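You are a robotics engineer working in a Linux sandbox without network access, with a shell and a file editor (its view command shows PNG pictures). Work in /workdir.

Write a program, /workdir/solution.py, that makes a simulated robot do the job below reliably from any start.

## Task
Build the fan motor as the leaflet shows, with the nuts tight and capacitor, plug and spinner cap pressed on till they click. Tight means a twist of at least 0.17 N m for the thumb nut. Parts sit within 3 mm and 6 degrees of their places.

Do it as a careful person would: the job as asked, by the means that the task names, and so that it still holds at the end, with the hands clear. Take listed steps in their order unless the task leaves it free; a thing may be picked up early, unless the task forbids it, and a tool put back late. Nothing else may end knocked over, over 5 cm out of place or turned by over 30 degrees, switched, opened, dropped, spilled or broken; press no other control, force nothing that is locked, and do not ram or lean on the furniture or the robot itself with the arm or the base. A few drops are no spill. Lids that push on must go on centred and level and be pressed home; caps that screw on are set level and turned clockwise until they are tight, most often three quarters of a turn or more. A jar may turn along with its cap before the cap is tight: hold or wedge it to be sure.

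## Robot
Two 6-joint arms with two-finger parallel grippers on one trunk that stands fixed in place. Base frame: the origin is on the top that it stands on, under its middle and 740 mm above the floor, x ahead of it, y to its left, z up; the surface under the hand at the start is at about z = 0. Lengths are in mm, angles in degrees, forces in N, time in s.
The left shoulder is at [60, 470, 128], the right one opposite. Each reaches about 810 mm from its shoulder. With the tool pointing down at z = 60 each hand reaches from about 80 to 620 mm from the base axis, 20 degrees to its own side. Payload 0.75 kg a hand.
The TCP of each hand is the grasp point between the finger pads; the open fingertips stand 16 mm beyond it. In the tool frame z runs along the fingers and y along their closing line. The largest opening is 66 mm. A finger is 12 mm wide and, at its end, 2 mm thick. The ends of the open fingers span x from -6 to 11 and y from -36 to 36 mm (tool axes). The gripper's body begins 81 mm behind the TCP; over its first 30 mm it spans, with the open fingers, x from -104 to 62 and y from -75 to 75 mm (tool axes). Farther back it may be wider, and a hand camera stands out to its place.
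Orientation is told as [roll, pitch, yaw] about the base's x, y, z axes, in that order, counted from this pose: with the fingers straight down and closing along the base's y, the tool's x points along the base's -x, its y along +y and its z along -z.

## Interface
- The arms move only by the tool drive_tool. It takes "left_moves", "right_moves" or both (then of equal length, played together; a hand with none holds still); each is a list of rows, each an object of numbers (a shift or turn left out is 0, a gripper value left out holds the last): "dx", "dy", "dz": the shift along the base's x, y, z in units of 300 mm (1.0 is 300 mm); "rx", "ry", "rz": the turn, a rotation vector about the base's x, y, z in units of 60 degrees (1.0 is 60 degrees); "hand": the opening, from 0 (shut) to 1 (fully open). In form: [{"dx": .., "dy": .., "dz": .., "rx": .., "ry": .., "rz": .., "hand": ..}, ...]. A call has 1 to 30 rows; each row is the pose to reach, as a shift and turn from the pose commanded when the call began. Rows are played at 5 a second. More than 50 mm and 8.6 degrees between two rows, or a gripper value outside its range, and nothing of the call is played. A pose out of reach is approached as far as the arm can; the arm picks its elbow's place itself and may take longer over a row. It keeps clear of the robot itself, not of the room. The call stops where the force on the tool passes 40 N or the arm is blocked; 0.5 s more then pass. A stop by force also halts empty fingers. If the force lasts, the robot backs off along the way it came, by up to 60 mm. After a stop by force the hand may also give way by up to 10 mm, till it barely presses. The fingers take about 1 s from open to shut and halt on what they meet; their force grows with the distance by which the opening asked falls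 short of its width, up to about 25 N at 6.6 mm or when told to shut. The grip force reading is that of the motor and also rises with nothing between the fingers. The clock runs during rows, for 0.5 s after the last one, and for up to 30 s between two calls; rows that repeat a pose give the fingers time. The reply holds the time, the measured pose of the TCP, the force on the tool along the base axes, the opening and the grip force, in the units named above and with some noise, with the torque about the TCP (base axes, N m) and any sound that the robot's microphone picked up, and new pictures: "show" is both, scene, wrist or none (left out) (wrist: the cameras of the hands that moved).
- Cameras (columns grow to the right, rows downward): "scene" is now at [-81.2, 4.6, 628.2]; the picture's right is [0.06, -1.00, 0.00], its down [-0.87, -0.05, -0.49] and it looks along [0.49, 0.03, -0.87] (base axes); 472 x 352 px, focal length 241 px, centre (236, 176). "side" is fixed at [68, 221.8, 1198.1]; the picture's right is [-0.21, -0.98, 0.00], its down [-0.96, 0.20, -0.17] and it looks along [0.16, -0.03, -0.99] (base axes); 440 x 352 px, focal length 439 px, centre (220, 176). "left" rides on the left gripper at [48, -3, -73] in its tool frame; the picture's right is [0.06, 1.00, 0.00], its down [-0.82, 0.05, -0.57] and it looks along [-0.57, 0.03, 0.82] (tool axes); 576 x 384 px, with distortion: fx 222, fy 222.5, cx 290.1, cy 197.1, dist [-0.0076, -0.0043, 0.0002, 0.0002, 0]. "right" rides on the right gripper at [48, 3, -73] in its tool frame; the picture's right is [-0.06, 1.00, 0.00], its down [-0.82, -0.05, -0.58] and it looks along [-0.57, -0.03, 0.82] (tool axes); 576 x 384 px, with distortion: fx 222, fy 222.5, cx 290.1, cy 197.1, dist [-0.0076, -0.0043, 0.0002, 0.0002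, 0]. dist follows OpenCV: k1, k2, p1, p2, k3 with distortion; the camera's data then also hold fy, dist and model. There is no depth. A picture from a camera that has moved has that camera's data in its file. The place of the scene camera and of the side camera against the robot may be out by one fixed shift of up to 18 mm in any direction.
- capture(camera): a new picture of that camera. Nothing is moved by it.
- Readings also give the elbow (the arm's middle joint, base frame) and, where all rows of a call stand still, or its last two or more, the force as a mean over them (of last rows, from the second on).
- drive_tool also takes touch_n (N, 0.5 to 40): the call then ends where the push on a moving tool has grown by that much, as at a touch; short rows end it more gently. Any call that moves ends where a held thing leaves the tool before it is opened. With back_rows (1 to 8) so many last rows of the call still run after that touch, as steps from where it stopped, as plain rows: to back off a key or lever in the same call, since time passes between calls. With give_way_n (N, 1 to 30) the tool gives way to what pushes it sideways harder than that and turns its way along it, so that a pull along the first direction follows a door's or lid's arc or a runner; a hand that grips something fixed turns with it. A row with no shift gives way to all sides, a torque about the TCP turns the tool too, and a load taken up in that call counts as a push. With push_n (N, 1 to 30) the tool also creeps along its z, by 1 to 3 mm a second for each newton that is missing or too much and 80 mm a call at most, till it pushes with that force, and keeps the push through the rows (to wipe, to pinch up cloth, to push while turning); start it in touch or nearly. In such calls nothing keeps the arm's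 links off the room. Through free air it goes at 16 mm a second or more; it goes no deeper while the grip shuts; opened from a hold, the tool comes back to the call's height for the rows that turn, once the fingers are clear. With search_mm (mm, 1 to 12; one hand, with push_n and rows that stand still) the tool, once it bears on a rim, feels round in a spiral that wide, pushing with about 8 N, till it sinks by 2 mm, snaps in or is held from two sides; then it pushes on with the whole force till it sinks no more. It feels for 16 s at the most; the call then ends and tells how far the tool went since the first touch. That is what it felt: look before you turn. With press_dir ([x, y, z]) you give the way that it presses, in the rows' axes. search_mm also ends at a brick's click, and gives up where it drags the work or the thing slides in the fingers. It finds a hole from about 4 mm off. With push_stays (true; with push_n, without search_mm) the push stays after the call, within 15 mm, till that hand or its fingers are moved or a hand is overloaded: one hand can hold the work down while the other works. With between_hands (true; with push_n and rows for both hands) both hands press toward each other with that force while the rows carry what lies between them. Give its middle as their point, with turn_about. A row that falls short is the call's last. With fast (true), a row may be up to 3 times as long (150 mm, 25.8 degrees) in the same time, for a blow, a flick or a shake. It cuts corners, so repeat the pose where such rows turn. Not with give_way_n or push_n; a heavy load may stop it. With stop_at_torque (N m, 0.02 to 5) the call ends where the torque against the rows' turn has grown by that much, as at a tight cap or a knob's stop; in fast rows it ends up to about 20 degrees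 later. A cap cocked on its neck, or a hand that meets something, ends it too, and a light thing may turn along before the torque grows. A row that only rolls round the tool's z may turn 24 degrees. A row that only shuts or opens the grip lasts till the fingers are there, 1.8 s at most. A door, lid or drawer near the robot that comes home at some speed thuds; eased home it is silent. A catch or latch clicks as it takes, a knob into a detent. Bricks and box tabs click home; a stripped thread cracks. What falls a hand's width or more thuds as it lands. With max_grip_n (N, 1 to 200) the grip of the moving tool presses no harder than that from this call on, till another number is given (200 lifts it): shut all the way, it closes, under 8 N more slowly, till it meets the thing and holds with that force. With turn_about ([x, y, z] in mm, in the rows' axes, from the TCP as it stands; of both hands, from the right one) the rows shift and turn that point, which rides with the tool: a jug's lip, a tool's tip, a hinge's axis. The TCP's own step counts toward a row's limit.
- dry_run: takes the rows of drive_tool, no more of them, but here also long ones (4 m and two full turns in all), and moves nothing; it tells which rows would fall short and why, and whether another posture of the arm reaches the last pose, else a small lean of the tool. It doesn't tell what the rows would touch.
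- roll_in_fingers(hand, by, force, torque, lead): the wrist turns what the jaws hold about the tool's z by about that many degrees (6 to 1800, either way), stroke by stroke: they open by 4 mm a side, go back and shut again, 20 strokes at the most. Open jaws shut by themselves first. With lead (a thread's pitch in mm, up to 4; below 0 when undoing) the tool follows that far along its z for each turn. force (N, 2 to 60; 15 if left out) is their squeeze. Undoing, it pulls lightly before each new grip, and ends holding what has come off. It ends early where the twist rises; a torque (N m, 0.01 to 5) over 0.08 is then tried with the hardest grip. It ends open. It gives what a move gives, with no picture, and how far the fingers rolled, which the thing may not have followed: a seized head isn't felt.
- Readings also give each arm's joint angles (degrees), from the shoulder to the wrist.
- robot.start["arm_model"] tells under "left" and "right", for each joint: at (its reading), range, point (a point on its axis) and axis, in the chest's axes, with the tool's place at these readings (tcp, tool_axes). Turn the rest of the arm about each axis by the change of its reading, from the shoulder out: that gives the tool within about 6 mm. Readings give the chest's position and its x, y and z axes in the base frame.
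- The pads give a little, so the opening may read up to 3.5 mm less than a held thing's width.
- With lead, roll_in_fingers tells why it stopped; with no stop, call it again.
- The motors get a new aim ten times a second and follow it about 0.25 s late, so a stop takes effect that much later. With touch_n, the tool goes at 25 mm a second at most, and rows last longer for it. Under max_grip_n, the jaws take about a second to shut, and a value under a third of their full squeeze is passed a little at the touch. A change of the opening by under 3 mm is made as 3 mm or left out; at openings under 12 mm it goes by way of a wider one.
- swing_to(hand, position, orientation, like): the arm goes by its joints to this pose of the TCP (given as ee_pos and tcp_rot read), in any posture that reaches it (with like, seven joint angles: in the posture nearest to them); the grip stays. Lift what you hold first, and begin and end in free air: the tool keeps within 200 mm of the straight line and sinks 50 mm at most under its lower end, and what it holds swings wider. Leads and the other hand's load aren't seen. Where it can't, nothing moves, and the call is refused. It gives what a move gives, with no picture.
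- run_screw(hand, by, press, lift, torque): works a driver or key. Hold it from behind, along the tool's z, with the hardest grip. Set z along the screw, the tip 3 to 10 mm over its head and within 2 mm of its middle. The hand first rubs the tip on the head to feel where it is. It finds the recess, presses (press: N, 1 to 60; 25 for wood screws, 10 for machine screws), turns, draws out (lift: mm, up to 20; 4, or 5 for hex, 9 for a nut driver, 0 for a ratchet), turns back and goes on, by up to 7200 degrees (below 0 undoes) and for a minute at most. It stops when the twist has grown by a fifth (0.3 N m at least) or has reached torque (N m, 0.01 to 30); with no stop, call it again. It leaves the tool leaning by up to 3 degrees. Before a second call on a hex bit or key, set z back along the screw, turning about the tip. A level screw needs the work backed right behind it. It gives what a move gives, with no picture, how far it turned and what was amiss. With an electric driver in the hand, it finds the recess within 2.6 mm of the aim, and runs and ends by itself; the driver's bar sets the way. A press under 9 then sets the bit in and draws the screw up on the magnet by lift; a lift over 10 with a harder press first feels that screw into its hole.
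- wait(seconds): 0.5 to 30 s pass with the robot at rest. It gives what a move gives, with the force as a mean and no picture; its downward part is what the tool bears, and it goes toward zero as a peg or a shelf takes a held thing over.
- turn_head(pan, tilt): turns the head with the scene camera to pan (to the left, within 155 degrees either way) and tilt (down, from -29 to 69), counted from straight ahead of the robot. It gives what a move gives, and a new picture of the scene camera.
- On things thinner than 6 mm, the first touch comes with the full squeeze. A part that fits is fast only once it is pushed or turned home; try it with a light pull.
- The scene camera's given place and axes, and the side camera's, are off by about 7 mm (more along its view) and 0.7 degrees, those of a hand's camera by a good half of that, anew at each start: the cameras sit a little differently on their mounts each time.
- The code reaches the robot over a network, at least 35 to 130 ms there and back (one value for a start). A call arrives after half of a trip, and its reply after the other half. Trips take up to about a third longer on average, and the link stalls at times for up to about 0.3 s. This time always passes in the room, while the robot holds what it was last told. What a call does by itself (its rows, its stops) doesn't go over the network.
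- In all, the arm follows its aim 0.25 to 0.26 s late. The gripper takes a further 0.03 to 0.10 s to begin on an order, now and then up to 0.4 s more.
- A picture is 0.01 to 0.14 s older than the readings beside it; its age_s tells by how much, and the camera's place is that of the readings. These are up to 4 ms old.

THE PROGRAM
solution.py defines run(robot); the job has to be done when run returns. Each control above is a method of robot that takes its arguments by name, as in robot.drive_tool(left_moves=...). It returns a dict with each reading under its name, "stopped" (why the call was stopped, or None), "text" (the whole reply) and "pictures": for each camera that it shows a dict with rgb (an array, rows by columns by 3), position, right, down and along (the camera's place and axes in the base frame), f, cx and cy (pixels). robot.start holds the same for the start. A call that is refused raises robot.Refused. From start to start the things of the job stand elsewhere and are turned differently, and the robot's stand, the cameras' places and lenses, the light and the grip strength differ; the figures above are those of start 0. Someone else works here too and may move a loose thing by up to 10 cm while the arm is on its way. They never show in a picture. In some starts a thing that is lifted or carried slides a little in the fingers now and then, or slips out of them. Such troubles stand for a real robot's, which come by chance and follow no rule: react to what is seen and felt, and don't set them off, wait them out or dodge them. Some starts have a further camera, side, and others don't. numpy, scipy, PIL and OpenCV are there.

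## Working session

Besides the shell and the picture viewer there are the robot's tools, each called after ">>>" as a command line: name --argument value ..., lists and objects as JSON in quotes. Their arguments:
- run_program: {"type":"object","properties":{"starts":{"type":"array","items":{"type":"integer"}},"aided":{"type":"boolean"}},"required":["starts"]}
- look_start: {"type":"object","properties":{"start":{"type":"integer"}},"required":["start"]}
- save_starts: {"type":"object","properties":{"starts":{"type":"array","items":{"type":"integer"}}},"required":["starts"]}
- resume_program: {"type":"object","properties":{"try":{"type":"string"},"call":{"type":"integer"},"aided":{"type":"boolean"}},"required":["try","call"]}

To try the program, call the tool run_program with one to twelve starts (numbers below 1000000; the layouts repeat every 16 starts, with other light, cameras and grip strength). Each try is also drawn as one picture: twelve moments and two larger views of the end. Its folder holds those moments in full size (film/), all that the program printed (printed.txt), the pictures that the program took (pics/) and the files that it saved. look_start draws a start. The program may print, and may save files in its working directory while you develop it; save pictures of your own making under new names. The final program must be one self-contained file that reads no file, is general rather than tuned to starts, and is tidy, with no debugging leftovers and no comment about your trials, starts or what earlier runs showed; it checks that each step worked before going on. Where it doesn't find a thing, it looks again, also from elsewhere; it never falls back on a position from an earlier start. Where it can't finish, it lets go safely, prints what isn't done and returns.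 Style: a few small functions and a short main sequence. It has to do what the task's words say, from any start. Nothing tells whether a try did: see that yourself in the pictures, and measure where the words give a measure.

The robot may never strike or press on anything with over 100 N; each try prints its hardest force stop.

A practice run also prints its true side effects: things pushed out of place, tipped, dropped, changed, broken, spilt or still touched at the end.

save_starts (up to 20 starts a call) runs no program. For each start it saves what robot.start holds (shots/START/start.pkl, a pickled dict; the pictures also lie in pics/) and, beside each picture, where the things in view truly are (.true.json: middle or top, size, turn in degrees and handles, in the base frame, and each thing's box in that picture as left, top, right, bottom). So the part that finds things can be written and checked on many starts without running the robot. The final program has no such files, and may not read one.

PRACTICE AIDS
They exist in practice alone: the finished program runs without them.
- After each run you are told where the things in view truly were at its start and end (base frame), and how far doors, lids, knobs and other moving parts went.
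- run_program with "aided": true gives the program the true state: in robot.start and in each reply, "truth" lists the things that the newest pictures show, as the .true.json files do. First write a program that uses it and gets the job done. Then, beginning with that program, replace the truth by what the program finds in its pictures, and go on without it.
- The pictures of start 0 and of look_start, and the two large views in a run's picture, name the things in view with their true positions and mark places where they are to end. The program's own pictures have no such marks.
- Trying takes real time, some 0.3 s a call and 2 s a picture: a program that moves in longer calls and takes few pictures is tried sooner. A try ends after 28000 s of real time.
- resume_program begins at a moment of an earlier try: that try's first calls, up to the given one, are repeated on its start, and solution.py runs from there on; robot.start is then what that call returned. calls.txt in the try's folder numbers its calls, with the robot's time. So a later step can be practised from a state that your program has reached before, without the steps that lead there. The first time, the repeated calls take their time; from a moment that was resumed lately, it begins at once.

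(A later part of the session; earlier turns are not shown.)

View /workdir/view/a.png

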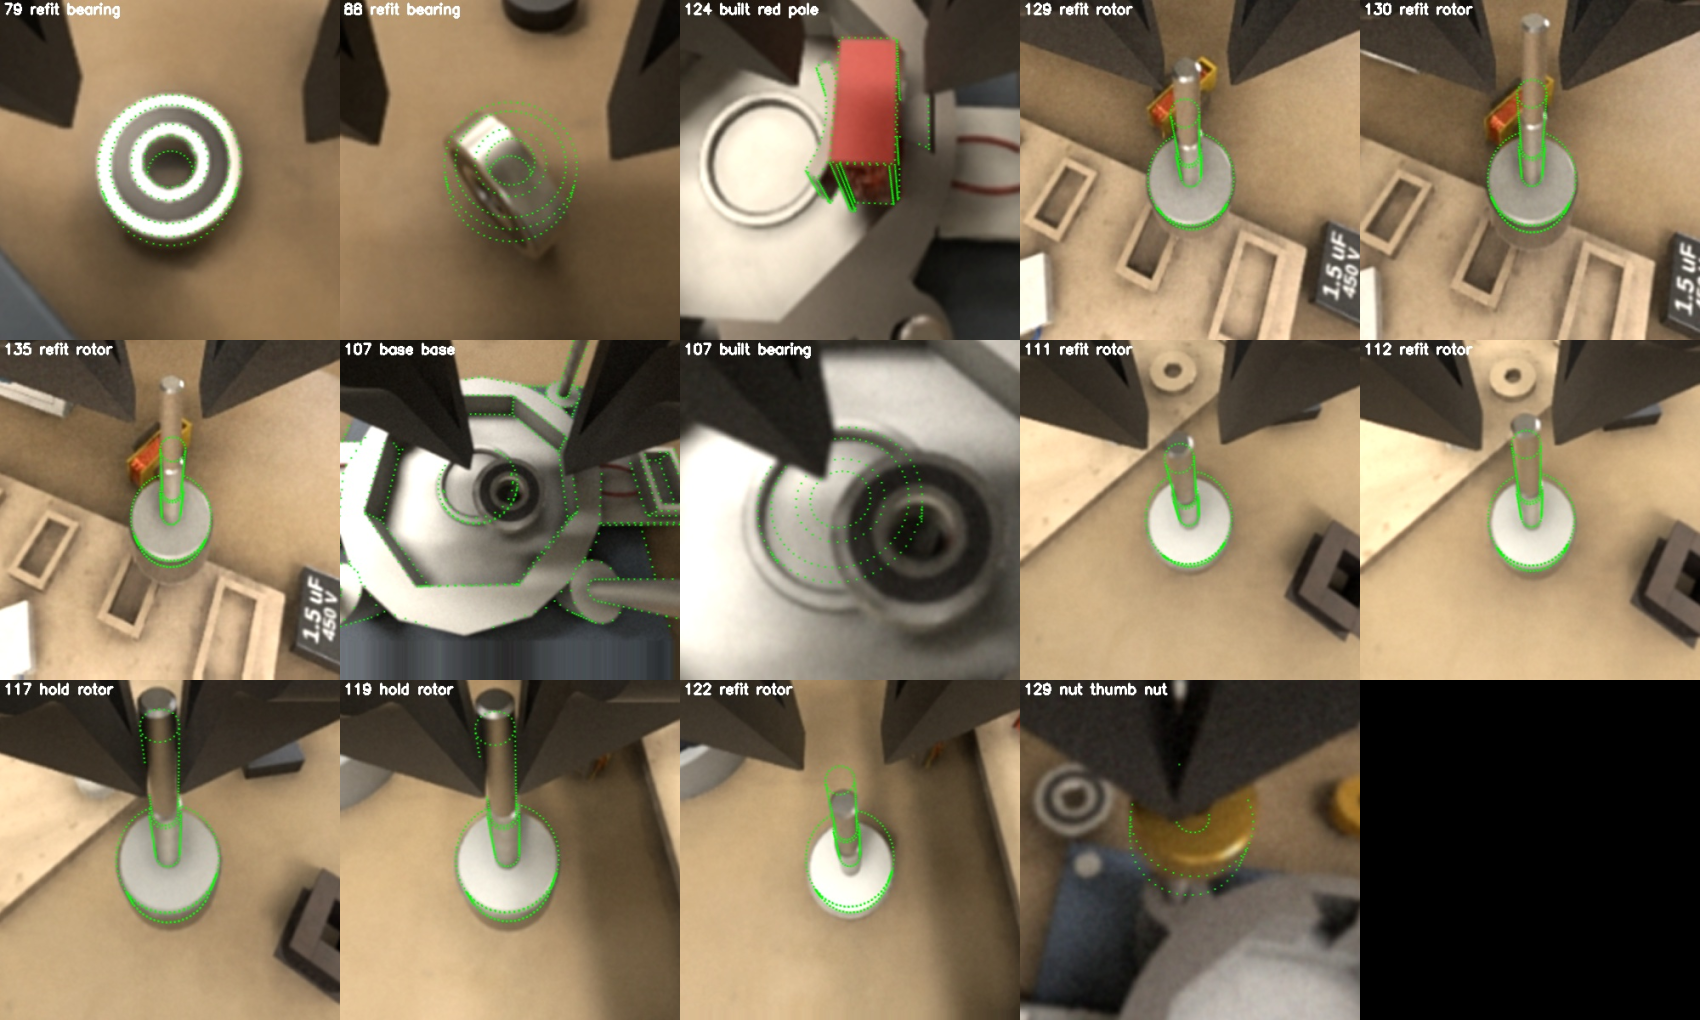

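```bash
cd /workdir; ls; wc -l src/*.py; cat tools/mk.sh
```

```text
exp
pics
runs
shots
solution.py
src
src_old1
start0
tools
view
   87 src/a_geom.py
  186 src/b_solid.py
  140 src/c_models.py
  144 src/d_arm.py
  243 src/e_view.py
  202 src/f_find.py
   73 src/g_calibrate.py
  128 src/h_plan.py
  148 src/i_bench.py
  143 src/j_handle.py
  119 src/k_build.py
 1613 total
#!/bin/bash
# usage: mk.sh exp/e4.py
cd /workdir; cat src/*.py tools/devlog.py $1 > solution.py
```

```bash
cd /workdir; cat src/a_geom.py src/b_solid.py src/c_models.py src/d_arm.py
```

```text
"""Builds the fan motor of the leaflet.

Parts are found by fitting solid models to the pictures of the hand cameras. The motor's base, which is
fixed, is the reference that corrects what the arms read. Poses are 4 x 4 matrices, lengths in mm.
"""
import collections
import itertools

import cv2
import numpy as np
from scipy.spatial import ConvexHull
from scipy.spatial.transform import Rotation

# ---------------------------------------------------------------- poses

X, Y, Z = np.eye(3)


def turn(axis, degrees):
    """The pose that turns about an axis through the origin."""
    return pose(cv2.Rodrigues(np.radians(degrees) * np.asarray(axis, float))[0])


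def shift(x=0.0, y=0.0, z=0.0):
    return pose(position=(x, y, z))


def pose(rotation=np.eye(3), position=(0, 0, 0)):
    """One pose, or a stack of them."""
    result = np.zeros(np.broadcast_shapes(np.shape(rotation)[:-2], np.shape(position)[:-1]) + (4, 4))
    result[..., :3, :3], result[..., :3, 3], result[..., 3, 3] = rotation, position, 1
    return result


def inverse(p):
    return pose(p[:3, :3].T, -p[:3, :3].T @ p[:3, 3])


def apply(p, points):
    """Points moved by a pose, or by each pose of a stack."""
    moved = np.asarray(points) @ np.swapaxes(p[..., :3, :3], -1, -2)
    return moved + (p[..., None, :3, 3] if moved.ndim == p.ndim > 2 else p[..., :3, 3])


def unit(v):
    return v / (np.linalg.norm(v, axis=-1, keepdims=True) + 1e-12)


def nudged(p, step):
    """The pose shifted by step[:3] and turned about its own origin by step[3:] (radians), in the outer axes."""
    return pose(cv2.Rodrigues(np.array(step[3:], float))[0] @ p[:3, :3], p[:3, 3] + step[:3])


def difference(a, b):
    """The step that nudges pose b to pose a."""
    return np.r_[a[:3, 3] - b[:3, 3], Rotation.from_matrix(a[:3, :3] @ b[:3, :3].T).as_rotvec()]


def angle_between(a, b):
    return np.degrees(np.arccos(np.clip(unit(a) @ unit(b), -1, 1)))


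def stiffness(mm, degrees, axes=np.eye(4), lever=(0, 0, 0)):
    """The information matrix of a pose that is known to so many mm and degrees, along each of these axes or all.
    The lever leads from the pose's origin to the point that this is said of."""
    both = np.kron(np.eye(2), axes[:3, :3])
    both[3:, :3] = np.cross(lever, axes[:3, :3].T).T
    return both * np.r_[np.ones(3) * mm, np.radians(np.ones(3) * degrees)] ** -2.0 @ both.T


def aimed(eye, target):
    """A pose at the eye with its z toward the target."""
    along = unit(target - eye)
    right = unit(np.cross(along, np.eye(3)[np.abs(along).argmin()]))
    return pose(np.c_[right, np.cross(along, right), along], eye)


def spread_directions(count):
    z = (np.arange(count) + 0.5) * 2 / count - 1
    angle = np.arange(count) * np.pi * (3 - np.sqrt(5))
    return np.c_[np.c_[np.cos(angle), np.sin(angle)] * np.sqrt(1 - z * z)[:, None], z]


def onto(a, b):
    """The shortest turn that brings one direction onto another."""
    axis = np.cross(a, b)
    return turn(unit(axis) if np.linalg.norm(axis) > 1e-6 else aimed(0 * a, a)[:3, 0], angle_between(a, b))

# ---------------------------------------------------------------- solid models

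# Lightness, blueness and purpleness against the table's colour (see View.colours), then how widely each varies.
COLOURS = {
    'table': (-0.05, -0.01, 0.0, 0.35, 0.045, 0.022),
    'wood': (0.16, 0.03, 0.01, 0.25, 0.04, 0.022),
    'grey': (0.18, 0.24, 0.0, 0.33, 0.05, 0.022),
    'steel': (-0.06, 0.2, 0.01, 0.4, 0.1, 0.022),
    'plate': (-0.27, 0.4, 0.0, 0.33, 0.06, 0.025),
    'white': (0.43, 0.22, 0.0, 0.29, 0.07, 0.022),
    'black': (-0.7, 0.22, 0.02, 0.46, 0.08, 0.027),
    'iron': (-0.55, 0.1, 0.02, 0.4, 0.1, 0.027),
    'brass': (-0.3, -0.49, -0.2, 0.55, 0.23, 0.08),
    'yellow': (-0.05, -0.56, -0.33, 0.45, 0.19, 0.1),
    'red': (-0.25, -0.27, 0.59, 0.46, 0.12, 0.14),
    'copper': (-0.6, -0.69, 0.32, 0.4, 0.21, 0.12),
    'blue': (-0.1, 0.77, -0.2, 0.3, 0.1, 0.12),
}
PAINT = {name: number for number, name in enumerate(COLOURS)}
DIRECTIONS = spread_directions(140)
SKETCH = 64
RANDOM = np.random.default_rng(0)


def loft(loops, paint):
    """A skin over closed loops of equal length (anticlockwise, from below outward and up), with a paint per band."""
    loops = np.array(loops, float)
    return [(loops, [paint] * (len(loops) - 1) if isinstance(paint, str) else paint)]


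def ring(radius, z, n=24):
    a = 2 * np.pi * (np.arange(n) + 0.5) / n
    return np.c_[np.c_[np.cos(a), np.sin(a)] * radius / np.cos(np.pi / n), np.full(n, z)]


def lathe(profile, paint, n=24):
    return loft([ring(r, z, n) for r, z in profile], paint)


def tube(inner, outer, z0, z1, paint, n=24):
    return lathe([(inner, z0), (outer, z0), (outer, z1), (inner, z1)] + ([(inner, z0)] if inner else []), paint, n)


def wall(inner, outer, z0, z1, paint):
    """An upright wall between two outlines."""
    return loft([np.c_[o, np.full(len(o), z)] for o, z in
                 ((inner, z0), (outer, z0), (outer, z1), (inner, z1), (inner, z0))], paint)


def prism(outline, z0, z1, paint):
    middle = np.tile(np.mean(outline, axis=0), (len(outline), 1))
    return wall(middle, outline, z0, z1, paint)


def strip(outer, inner, z0, z1, paint):
    """An upright wall between two open lines that run anticlockwise."""
    loops = np.array([((*i, z0), (*i, z1), (*o, z1), (*o, z0)) for o, i in zip(outer, inner)], float)
    return loft([0 * loops[0] + loops[0].mean(axis=0), *loops, 0 * loops[-1] + loops[-1].mean(axis=0)], paint)


def rectangle(x0, x1, y0, y1):
    return np.array([(x0, y0), (x1, y0), (x1, y1), (x0, y1)], float)


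def box(x0, x1, y0, y1, z0, z1, paint):
    return prism(rectangle(x0, x1, y0, y1), z0, z1, paint)


def placed(skins, *poses):
    return [(apply(p, loops), paints) for p in poses for loops, paints in skins]


def cast(points, triangles, camera):
    """For the ray from a camera to each point: the point's distance over that of the first triangle met (0 if
    there is none), and which triangle that is."""
    ratio, which = np.zeros(len(points)), np.zeros(len(points), int)
    rays, corners = apply(inverse(camera), points), apply(inverse(camera), triangles)
    if not len(corners) or not len(points):
        return ratio, which
    spots, flat = rays[:, :2] / rays[:, 2:].clip(1), corners[..., :2] / corners[..., 2:].clip(1)
    low, high = flat.min(axis=1), flat.max(axis=1)
    a, b, c = corners.transpose(1, 0, 2)
    weights = np.stack([np.cross(b, c), np.cross(c, a), np.cross(a, b)])
    weights /= np.sum(weights[0] * a, axis=1)[:, None]
    count = int(np.sqrt(len(points) / 70)) + 1
    for column in np.array_split(np.argsort(spots[:, 0]), count):
        for tile in np.array_split(column[np.argsort(spots[column, 1])], count):
            near = np.flatnonzero(np.all((high >= spots[tile].min(axis=0)) & (low <= spots[tile].max(axis=0)), axis=1))
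            if len(near):
                share = weights[:, near] @ rays[tile].T
                met = share.sum(axis=0) * (share.min(axis=0) > -1e-6)
                ratio[tile], which[tile] = met.max(axis=0), near[met.argmax(axis=0)]
    return ratio, which


def hidden(points, triangles, camera):
    return (cast(points, triangles, camera)[0] - 1) * np.linalg.norm(points - camera[:3, 3], axis=1) > 0.6


class Solid:
    """The painted triangles of a thing, and points along its edges, about so many mm apart."""

    def __init__(self, skins, spacing=1.5):
        triangles, edges, paints = [], [], []
        for loops, names in skins:
            a, d = loops[:-1], loops[1:]
            b, c = np.roll(a, -1, axis=1), np.roll(d, -1, axis=1)
            paint = np.repeat([[PAINT[name]] for name in names], loops.shape[1], axis=1)
            triangles += [np.stack(t, axis=2).reshape(-1, 3, 3) for t in ((a, b, c), (a, c, d))]
            paints += [paint.ravel()] * 2
            face = np.dstack([unit(np.cross(c - a, d - b)), paint])
            edges.append(np.dstack([d, a, face, np.roll(face, 1, axis=1)]).reshape(-1, 14))
            first = 0 if np.allclose(loops[0], loops[-1]) else 1
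            edges.append(np.dstack([a, b, face, np.roll(face, 1, axis=0)])[first:].reshape(-1, 14))
        triangles = np.concatenate(triangles)
        areas = np.cross(triangles[:, 1] - triangles[:, 0], triangles[:, 2] - triangles[:, 0]) / 2
        real = np.linalg.norm(areas, axis=1) > 1e-3
        self.triangles, self.areas, self.paints = triangles[real], areas[real], np.concatenate(paints)[real]
        self.corners = np.unique(self.triangles.reshape(-1, 3).round(3), axis=0)
        self.middle = (self.corners.min(axis=0) + self.corners.max(axis=0)) / 2
        self.radius = np.linalg.norm(self.corners - self.middle, axis=1).max()
        self.sample_edges(np.concatenate(edges), spacing)
        self.sketches = {}

    def sample_edges(self, edges, spacing):
        """Each edge is given as its two ends, then the normal and paint of the face to its left and to its right."""
        length = np.linalg.norm(edges[:, 3:6] - edges[:, :3], axis=1)
        bend = np.sum(edges[:, 6:9] * edges[:, 10:13], axis=1)
        repainted = edges[:, 9] != edges[:, 13]
        faced = np.minimum(np.abs(edges[:, 6:9]).sum(1), np.abs(edges[:, 10:13]).sum(1)) > 0.5
        counts = np.rint(length / spacing).clip(1).astype(int) * ((length > 0.2) & faced & ((bend < 0.9995) | repainted))
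        which = np.repeat(np.arange(len(edges)), counts)
        along = np.concatenate([(np.arange(n) + 0.5) / n for n in counts if n])[:, None]
        edges = edges[which]
        self.points = edges[:, :3] * (1 - along) + edges[:, 3:6] * along
        self.tangents = (edges[:, 3:6] - edges[:, :3]) / counts[which, None]
        self.sides = np.stack([edges[:, 6:9], edges[:, 10:13]], axis=1)
        self.side_paints = edges[:, [9, 13]].astype(int)
        self.sharp = ((bend < 0.8) | repainted)[which]

    def front(self, at, eye):
        """Which triangles face the eye when the solid lies at this pose."""
        return np.sum(self.areas * (apply(inverse(at), eye) - self.triangles[:, 0]), axis=1) > 1e-3

    def facing(self, at, eye):
        return apply(at, self.triangles[self.front(at, eye)])

    def outline(self, at, camera, others=()):
        """The edge points that make lines in a camera's picture, and the paints to their left and right (-1 for
        whatever lies behind). Others are pairs of solid and pose that may hide it."""
        eye = camera[:3, 3]
        front = np.einsum('nij,nj->ni', self.sides, apply(inverse(at), eye) - self.points) > 0
        index = np.flatnonzero((front[:, 0] != front[:, 1]) | (self.sharp & front[:, 0]))
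        cover = np.concatenate([solid.facing(where, eye) for solid, where in [(self, at), *others]])
        index = index[~hidden(apply(at, self.points[index]), cover, camera)]
        return index, np.where(front, self.side_paints, -1)[index]

    def scatter(self, weights, count):
        """Points on the triangles, as many on each as its weight asks, and the triangle of each."""
        which = evenly(weights, count)
        return np.einsum('ni,nij->nj', RANDOM.dirichlet([1, 1, 1], count), self.triangles[which]), which

    def sketch(self, direction):
        """What shows from one of the DIRECTIONS: points on edges, their tangents, points on faces, the paints of
        these, then the length of the edges and the area of the faces."""
        if direction not in self.sketches:
            toward = DIRECTIONS[direction]
            camera = aimed(self.middle + toward * (150 + self.radius), self.middle)
            index, paints = self.outline(np.eye(4), camera)
            lengths = np.linalg.norm(np.cross(self.tangents[index], toward), axis=1)
            lengths *= np.where(paints[:, 0] == paints[:, 1], 0.5, 1)
            index = index[evenly(lengths, SKETCH)]
            areas = (self.areas @ toward).clip(0)
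            spots, which = self.scatter(areas, 3 * SKETCH)
            seen = ~hidden(spots, self.facing(np.eye(4), camera[:3, 3]), camera)
            kept = evenly(seen, SKETCH)
            self.sketches[direction] = (np.float32([self.points[index], self.tangents[index], spots[kept]]),
                                        self.paints[which[kept]], (lengths.sum(), areas.sum() * seen.mean()))
        return self.sketches[direction]


def evenly(weights, count):
    """So many indices, each about as often as its weight asks."""
    total = np.cumsum(weights)
    return np.searchsorted(total, (np.arange(count) + 0.5) / count * total[-1])


# ---------------------------------------------------------------- the things, upright and with their foot at the origin

QUARTERS = [turn(Z, angle) for angle in (0, 90, 180, 270)]
STUD = 41.72


def polygon(apothem, sides, count, phase=0.0):
    """A regular polygon as so many points, evenly spread in angle."""
    a = 2 * np.pi * np.arange(count) / count
    off_middle = (a - np.radians(phase) + np.pi / sides) % (2 * np.pi / sides) - np.pi / sides
    return np.c_[np.cos(a), np.sin(a)] * (apothem / np.cos(off_middle))[:, None]


def frame(x, y, rim, z0, z1, paint):
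    """A rectangular wall around a hollow of these half widths."""
    return wall(rectangle(-x, x, -y, y), rectangle(-x - rim, x + rim, -y - rim, y + rim), z0, z1, paint)


def base_model():
    outer, inner = polygon(50.9, 12, 48, 15), polygon(39.9, 8, 48)
    loops = ((0 * outer, 17.6), (outer, 17.6), (outer, 40.1), (inner, 40.1), (inner, 24.1), (0 * inner, 24.1))
    stud = tube(0, 8.5, 10, 40.3, 'grey', 16) + tube(0, 2.9, 40.3, 108, 'steel', 12)
    bolt = prism(polygon(4.2, 6, 6, 30), 10, 13, 'steel')
    return (box(-75, 75, -80, 80, 0, 10, 'plate') + loft([np.c_[o, np.full(48, z)] for o, z in loops], 'grey')
            + tube(16, 18, 24.1, 26.1, 'grey') + placed(placed(stud, shift(STUD, STUD)), *QUARTERS)
            + placed(frame(12.3, 6.3, 2.8, 24.1, 33.1, 'white'), shift(y=85)) + box(-18, 18, 50, 98, 19, 24.1, 'grey')
            + placed(frame(19.5, 8.6, 2.1, 24.1, 32.6, 'black'), shift(y=-85)) + box(-21.8, 21.8, -98, -50, 19, 24.1, 'grey')
            + placed(bolt, *[shift(x, y) for x in (-66.2, 66.2) for y in (-71.1, 71.1)]))


def board_model():
    pockets = placed(frame(15, 7.5, 3.7, 12, 19.6, 'wood'), *[shift(91, 106.3 - 55.5 * n) for n in range(4)])
    return (box(-117, 117, -135.2, 135.2, 0, 12, 'wood') + placed(tube(5.6, 15.8, 12, 21.5, 'wood'), shift(21.3, -105.6))
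            + pockets + placed(frame(20, 8.7, 3.7, 12, 19.6, 'wood'), shift(90, -112.8)))


def yoke_model():
    eighth = [(47, 0), (47, 7.4), (40, 4.4), (40, 10.5), (40, 16.57), (36.1, 20.47), (32.19, 24.38)]
    quarter = np.array(eighth + [(28.28, 28.28)] + [(y, x) for x, y in eighth[:0:-1]])
    inner = np.concatenate([quarter @ q[:2, :2].T for q in QUARTERS])
    lug = placed(tube(3.35, 8.2, 0, 26, 'iron', 20), shift(STUD, STUD))
    return wall(inner, polygon(52, 1000, len(inner)), 0, 26, 'iron') + placed(lug, *QUARTERS)


def pole_model(paint):
    """The dovetail points along x."""
    a = np.radians(np.linspace(-33.2, 33.2, 7))
    back, face = (np.c_[np.cos(a) * r - 32.6, np.sin(a) * r] for r in (25.9, 22.5))
    outer, inner = ([(x, 0), (x, top), (-x, top), (-x, 0)] for x, top in ((6.6, 51), (5.4, 49.8)))
    return (placed(strip(outer, inner, -13.8, 13.8, paint), turn(X, 90)) + box(-5.4, 5.4, -12, 12, 2.2, 47.8, 'copper')
            + prism(np.array([(6.6, -4.1), (13.9, -6.7), (13.9, 6.7), (6.6, 4.1)]), 11.4, 37.5, 'iron')
            + strip(back, face, 11.4, 37.5, 'iron'))


def rotor_model():
    profile = [(0, 0), (4.9, 0), (4.9, 13.7), (21, 13.7), (21, 16), (21, 42.5), (21, 45.3), (4.9, 45.3), (4.9, 92.6),
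               (4, 92.6), (4, 142), (0, 142)]
    return lathe(profile, ['steel'] * 4 + ['iron'] + ['steel'] * 6)


def bearing_model():
    profile = [(5.1, 0), (8.1, 0), (12.55, 0), (15, 0), (15, 9), (12.55, 9), (8.1, 9), (5.5, 9), (5.1, 0)]
    return lathe(profile, ['steel', 'black', 'steel', 'steel'] * 2, 32)


def shield_model():
    hub = lathe([(7.8, 30.9), (15.4, 30.9), (15.4, 22.3), (19.9, 22.3), (19.9, 39), (7.8, 39), (7.8, 30.9)], 'grey', 32)
    arm = box(19.4, 51.7, -4.7, 4.7, 25.6, 30.7, 'grey') + placed(tube(3.35, 7.8, 0, 31.1, 'grey', 20), shift(59))
    return hub + tube(47.9, 52.2, 25.3, 30.6, 'grey', 48) + placed(placed(arm, turn(Z, 45)), *QUARTERS)


def nut_model():
    return lathe([(3.2, 0), (6, 0), (6, 4.5), (11.5, 4.5), (11.5, 14.6), (3.2, 14.6), (3.2, 0)], 'brass')


def plug_model():
    wire = [apply(shift(7.4 * np.cos(a), 0, 28 + 6.9 * np.sin(a)) @ turn(Y, -np.degrees(a)) @ turn(X, 90), ring(1, 0, 8))
            for a in np.linspace(0, np.pi, 7)]
    return box(-12, 12, -5.8, 5.8, 0, 28, 'white') + loft(wire, 'blue')


def capacitor_model():
    label = box(-15.5, 15.5, 7.8, 7.9, 20.5, 26.5, 'steel')
    return box(-19, 19, -7.8, 7.8, 0, 30, 'black') + placed(label, QUARTERS[0], QUARTERS[2])


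def impeller_model():
    half = np.array([(18.7, 10.4, 8), (41.3, 30, 9), (65.5, 43, 9), (79.7, 39, 6.5), (97.3, 15.3, 2.3)])
    edge = np.r_[half * [1, -1, -1], half[::-1]] + 13 * Z
    spine = edge * [0.99, 0, 0] + 13 * Z
    blade = loft([spine - Z, edge - Z, edge + Z, spine + Z], 'blue')
    return tube(4.1, 20.3, 0, 25.5, 'blue', 32) + placed(blade, *[turn(Z, a) for a in (0, 120, 240)])


def cap_model():
    return lathe([(0, 12), (4, 12), (4, 0), (13, 0), (13, 12), (11.7, 18), (6.2, 23), (0, 23)], 'white')


def finger_corners(gap):
    """The corners of the convex pieces that make up both fingers, in the tool's axes."""
    sections = ((16, -1.6, 8.1, 0, 1.8), (-30, -18.2, 21, 4.6, 18.4), (-55, -27, 28, 7, 27),
                (-48, -20, 24, 6, 42), (-70, -28, 31, 7, 42))
    loops = [np.c_[rectangle(*section[1:]) + (0, gap / 2), np.full(4, section[0])] for section in sections]
    return [np.concatenate(piece) * [1, side, 1] for piece in (loops[:3], loops[3:]) for side in (1, -1)]


FINGER = Solid([skin for corners in finger_corners(0)[::2] for skin in loft(corners.reshape(-1, 4, 3)[::-1], 'black')], 50)


class Kind(Solid):
    """A kind of thing. It looks the same after so many turns about its axis, and some kinds upside down as well.
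    It can rest with each of the given directions pointing down."""

    def __init__(self, name, skins, turns=1, flips=False, rests=(-Z,), spacing=1.5):
        super().__init__(skins, spacing)
        self.name, self.round = name, turns == ROUND
        over = shift(*self.middle * Z) @ turn(X, 180) @ shift(*-self.middle * Z)
        self.alike = np.array([turn(Z, 360 * n / turns) @ p for p in (np.eye(4), over)[:1 + flips] for n in range(turns)])
        self.rests = [onto(np.asarray(down), -Z) for down in rests]
        self.hull = np.r_[self.corners[ConvexHull(self.corners).vertices], self.points[evenly(np.ones(len(self.points)), 40)]]


ROUND = 24
BASE = Kind('base', base_model(), spacing=3)
BOARD = Kind('board', board_model(), spacing=3)
BEARING = Kind('bearing', bearing_model(), ROUND, True, (-Z, X))
YOKE = Kind('stator yoke', yoke_model(), 4, True, spacing=2)
RED_POLE = Kind('red pole', pole_model('red'), rests=(-Z, Z, X, -X, Y, -Y))
YELLOW_POLE = Kind('yellow pole', pole_model('yellow'), rests=(-Z, Z, X, -X, Y, -Y))
ROTOR = Kind('rotor', rotor_model(), ROUND, rests=(-Z, X), spacing=2)
SPACER = Kind('spacer', tube(5.2, 9, 0, 14, 'brass'), ROUND, True, (-Z, X))
SHIELD = Kind('end shield', shield_model(), 4, rests=(-Z, Z), spacing=2)
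NUT = Kind('thumb nut', nut_model(), ROUND, rests=(-Z, Z, X))
PLUG = Kind('plug', plug_model(), 2, rests=(-Z, X, Y))
CAPACITOR = Kind('capacitor', capacitor_model(), 2, rests=(-Z, Z, X, Y))
COLLAR = Kind('drive collar', tube(4.3, 11, 0, 10, 'black'), ROUND, True, (-Z, X))
IMPELLER = Kind('impeller', impeller_model(), 3, True, spacing=3)
CAP = Kind('spinner cap', cap_model(), ROUND, rests=(-Z, Z, X))


# ---------------------------------------------------------------- arms

UPPER_ARM, FOREARM, WRIST_TO_TCP = np.array([59.55, 0, 300]), 300.0, 199.7
JOINT_RANGES = np.array([(-170, 170), (-100, 67), (16, 174), (-150, 150), (10, 123), (-172, 172)])
PLAY = np.array([0.25, 0.95, 0.45, 0.25, 0.27, 0.25])
FINGERS_DOWN = pose(np.diag([-1.0, 1, -1]))


def read_pose(reply, side):
    angles = Rotation.from_euler('xyz', reply[side + '_tcp_rot'], degrees=True)
    return pose(angles.as_matrix(), reply[side + '_ee_pos']) @ FINGERS_DOWN


def camera_pose(picture):
    u, _, v = np.linalg.svd(np.transpose([picture['right'], picture['down'], picture['along']]))
    return pose(u @ v, picture['position'])


class Arm:
    """One arm. Friction lets each joint trail its command by up to PLAY degrees, so the commands lead by as much."""

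    def __init__(self, robot, side):
        self.robot, self.side, self.sign = robot, side, 1 if side == 'left' else -1
        self.shoulder = np.add(robot.start['arm_model'][side]['point'][1], robot.start['chest position']).round()
        self.offsets, self.slack, self.white, self.load = np.zeros(6), np.zeros(6), None, None
        self.note(robot.start)
        self.mount = inverse(self.tool) @ camera_pose(robot.start['pictures'][side])

    def note(self, reply):
        self.reply = reply
        self.joints = self.solve(read_pose(reply, self.side))[0] + self.offsets
        self.gap = reply[self.side + '_finger_gap']
        self.force = np.array(reply.get(self.side + '_mean force', reply[self.side + '_ft_force']))

    @property
    def tool(self):
        return self.chain(self.joints)[0]

    def chain(self, joints):
        """The tool's pose at these joint angles, and a point and a direction of each joint's axis."""
        axes = (-self.sign * Z, Y, Y, -self.sign * X, Y, -self.sign * X)
        links = (0 * X, UPPER_ARM, FOREARM * X, 0 * X, 0 * X, WRIST_TO_TCP * X)
        frame, points, directions = shift(*self.shoulder), [], []
        for angle, axis, link in zip(joints - np.array([0, 0, 90, 0, 0, 0]), axes, links):
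            points.append(frame[:3, 3])
            directions.append(frame[:3, :3] @ axis)
            frame = frame @ turn(axis, angle) @ shift(*link)
        return frame @ turn(Y, 90), np.array(points), np.array(directions)

    def solve(self, tools):
        """The joint angles for one tool pose or a stack of them, and how many degrees of range each has to spare."""
        x, y, z = np.moveaxis(tools[..., :3, 3] - WRIST_TO_TCP * tools[..., :3, 2] - self.shoulder, -1, 0)
        upper, kink = np.linalg.norm(UPPER_ARM), np.arctan2(UPPER_ARM[0], UPPER_ARM[2])
        bend = np.arccos(np.clip((x * x + y * y + z * z - upper ** 2 - FOREARM ** 2) / (2 * upper * FOREARM), -1, 1))
        lean = np.arctan2(np.hypot(x, y), z) - np.arctan2(FOREARM * np.sin(bend), upper + FOREARM * np.cos(bend))
        heading = np.arctan2(y, x)
        forearm = Rotation.from_euler('yz', np.stack([lean + bend - np.pi / 2, heading], -1).reshape(-1, 2))
        m = np.swapaxes(forearm.as_matrix(), 1, 2).reshape(tools[..., :3, :3].shape) @ tools[..., :3, :3]
        joints = np.degrees(np.stack([
            -self.sign * heading, lean - kink, bend + kink, -self.sign * np.arctan2(m[..., 1, 2], -m[..., 2, 2]),
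            np.arccos(m[..., 0, 2].clip(-1, 1)), -self.sign * np.arctan2(m[..., 0, 1], -m[..., 0, 0])], -1))
        return joints, np.minimum(joints - JOINT_RANGES[:, 0], JOINT_RANGES[:, 1] - joints).min(axis=-1)

    def line(self, goal, joints):
        """Joint angles along the straight line to a tool pose, from where these joint angles put the tool."""
        start = self.chain(joints)[0]
        step = difference(goal, start)
        count = int(max(np.linalg.norm(step[:3]) / 20, np.degrees(np.linalg.norm(step[3:])) / 8)) + 1
        path = self.solve(np.array([nudged(start, step * n / count) for n in range(1, count + 1)]))[0]
        return list(np.unwrap(np.r_[[joints], path], period=360, axis=0)[1:])

    def commands(self, path):
        """The joint commands that take the joints along a path."""
        result, last, lead = [self.joints + self.slack], self.joints, np.zeros(6)
        for joints in path:
            moving = np.abs(joints - last) > 0.04
            turned = np.where(moving, np.sign(joints - last) * PLAY, lead)
            if np.any(np.abs(turned - lead) > PLAY / 2) and np.abs(joints - last).max() > 1:
                result.append(last + turned)
            last, lead = np.where(moving, joints, last), turned
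            result.append(joints + lead)
        return result

    def drive(self, path, speed=230, hold=0, opening=None, pressing=False, **options):
        """Takes the joints along a path at so many mm a second; returns the reply of the last call."""
        commands = self.commands(path)
        steps = [commands[0]]
        for a, b in zip(commands, commands[1:]):
            gone = difference(self.chain(a)[0], self.chain(b)[0])
            count = int(max(np.linalg.norm(gone[:3]) / (speed / 5), np.degrees(np.linalg.norm(gone[3:])) / 8.3)) + 1
            steps += [a + (b - a) * k / count for k in range(1, count + 1)]
        steps += steps[-1:] * hold
        show = options.pop('show', 'none')
        for first in range(0, len(steps) - 1, 20):
            poses = [self.chain(q - self.offsets)[0] for q in steps[first:first + 21]]
            rows = [dict(zip(('dx', 'dy', 'dz', 'rx', 'ry', 'rz'),
                             (difference(p, poses[0]) / np.repeat([300, np.pi / 3], 3)).tolist())) for p in poses[1:]]
            if opening is not None:
                rows = [dict(row, hand=min(opening / 66, 1)) for row in rows]
            reply = self.robot.drive_tool(**{self.side + '_moves': rows}, **options,
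                                          show=show if first + 21 >= len(steps) else 'none')
            self.note(reply)
            if reply['stopped']:
                break
        self.slack = steps[-1] - self.joints
        if reply['stopped'] or not pressing:
            self.slack = self.slack.clip(-PLAY, PLAY)
        return reply

    def move(self, *goals, **options):
        """Straight lines through these tool poses."""
        path = []
        for goal in goals:
            path += self.line(goal, path[-1] if path else self.joints)
        return self.drive(path, **options)

    def call(self, name, **options):
        """One of the robot's own controls, for this hand."""
        self.note(getattr(self.robot, name)(**options))
        return self.reply

    def grip(self, opening, **options):
        return self.call('drive_tool', **{self.side + '_moves': [{'hand': min(opening / 66, 1)}] * 2}, **options)

    def reach(self, goal, point, tolerance=0.4, **options):
        """Goes to a tool pose and works off what friction leaves of the way, as seen at a point in the tool's axes.
        Small errors go by the wrist alone, which sticks least."""
        self.move(goal, hold=1, **options)
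        for _ in range(5):
            tool, pivots, axes = self.chain(self.joints)
            here = apply(tool, point)
            off, slopes = apply(goal, point) - here, np.cross(axes[3:5], here - pivots[3:5]).T
            step = np.linalg.lstsq(slopes, off, rcond=None)[0]
            log('    reach off', off, 'tilt', difference(goal, tool)[3:] * 57.3)
            if self.reply['stopped'] and 'touch_n' in options:
                break
            if np.linalg.norm(slopes @ step) > 3 or np.linalg.norm(off - slopes @ step) > 1.3:
                self.move(goal, hold=1, speed=40)
            elif np.linalg.norm(slopes @ step) > tolerance:
                self.drive([self.joints + np.r_[0, 0, 0, np.degrees(step), 0]], hold=1)
            else:
                break
```

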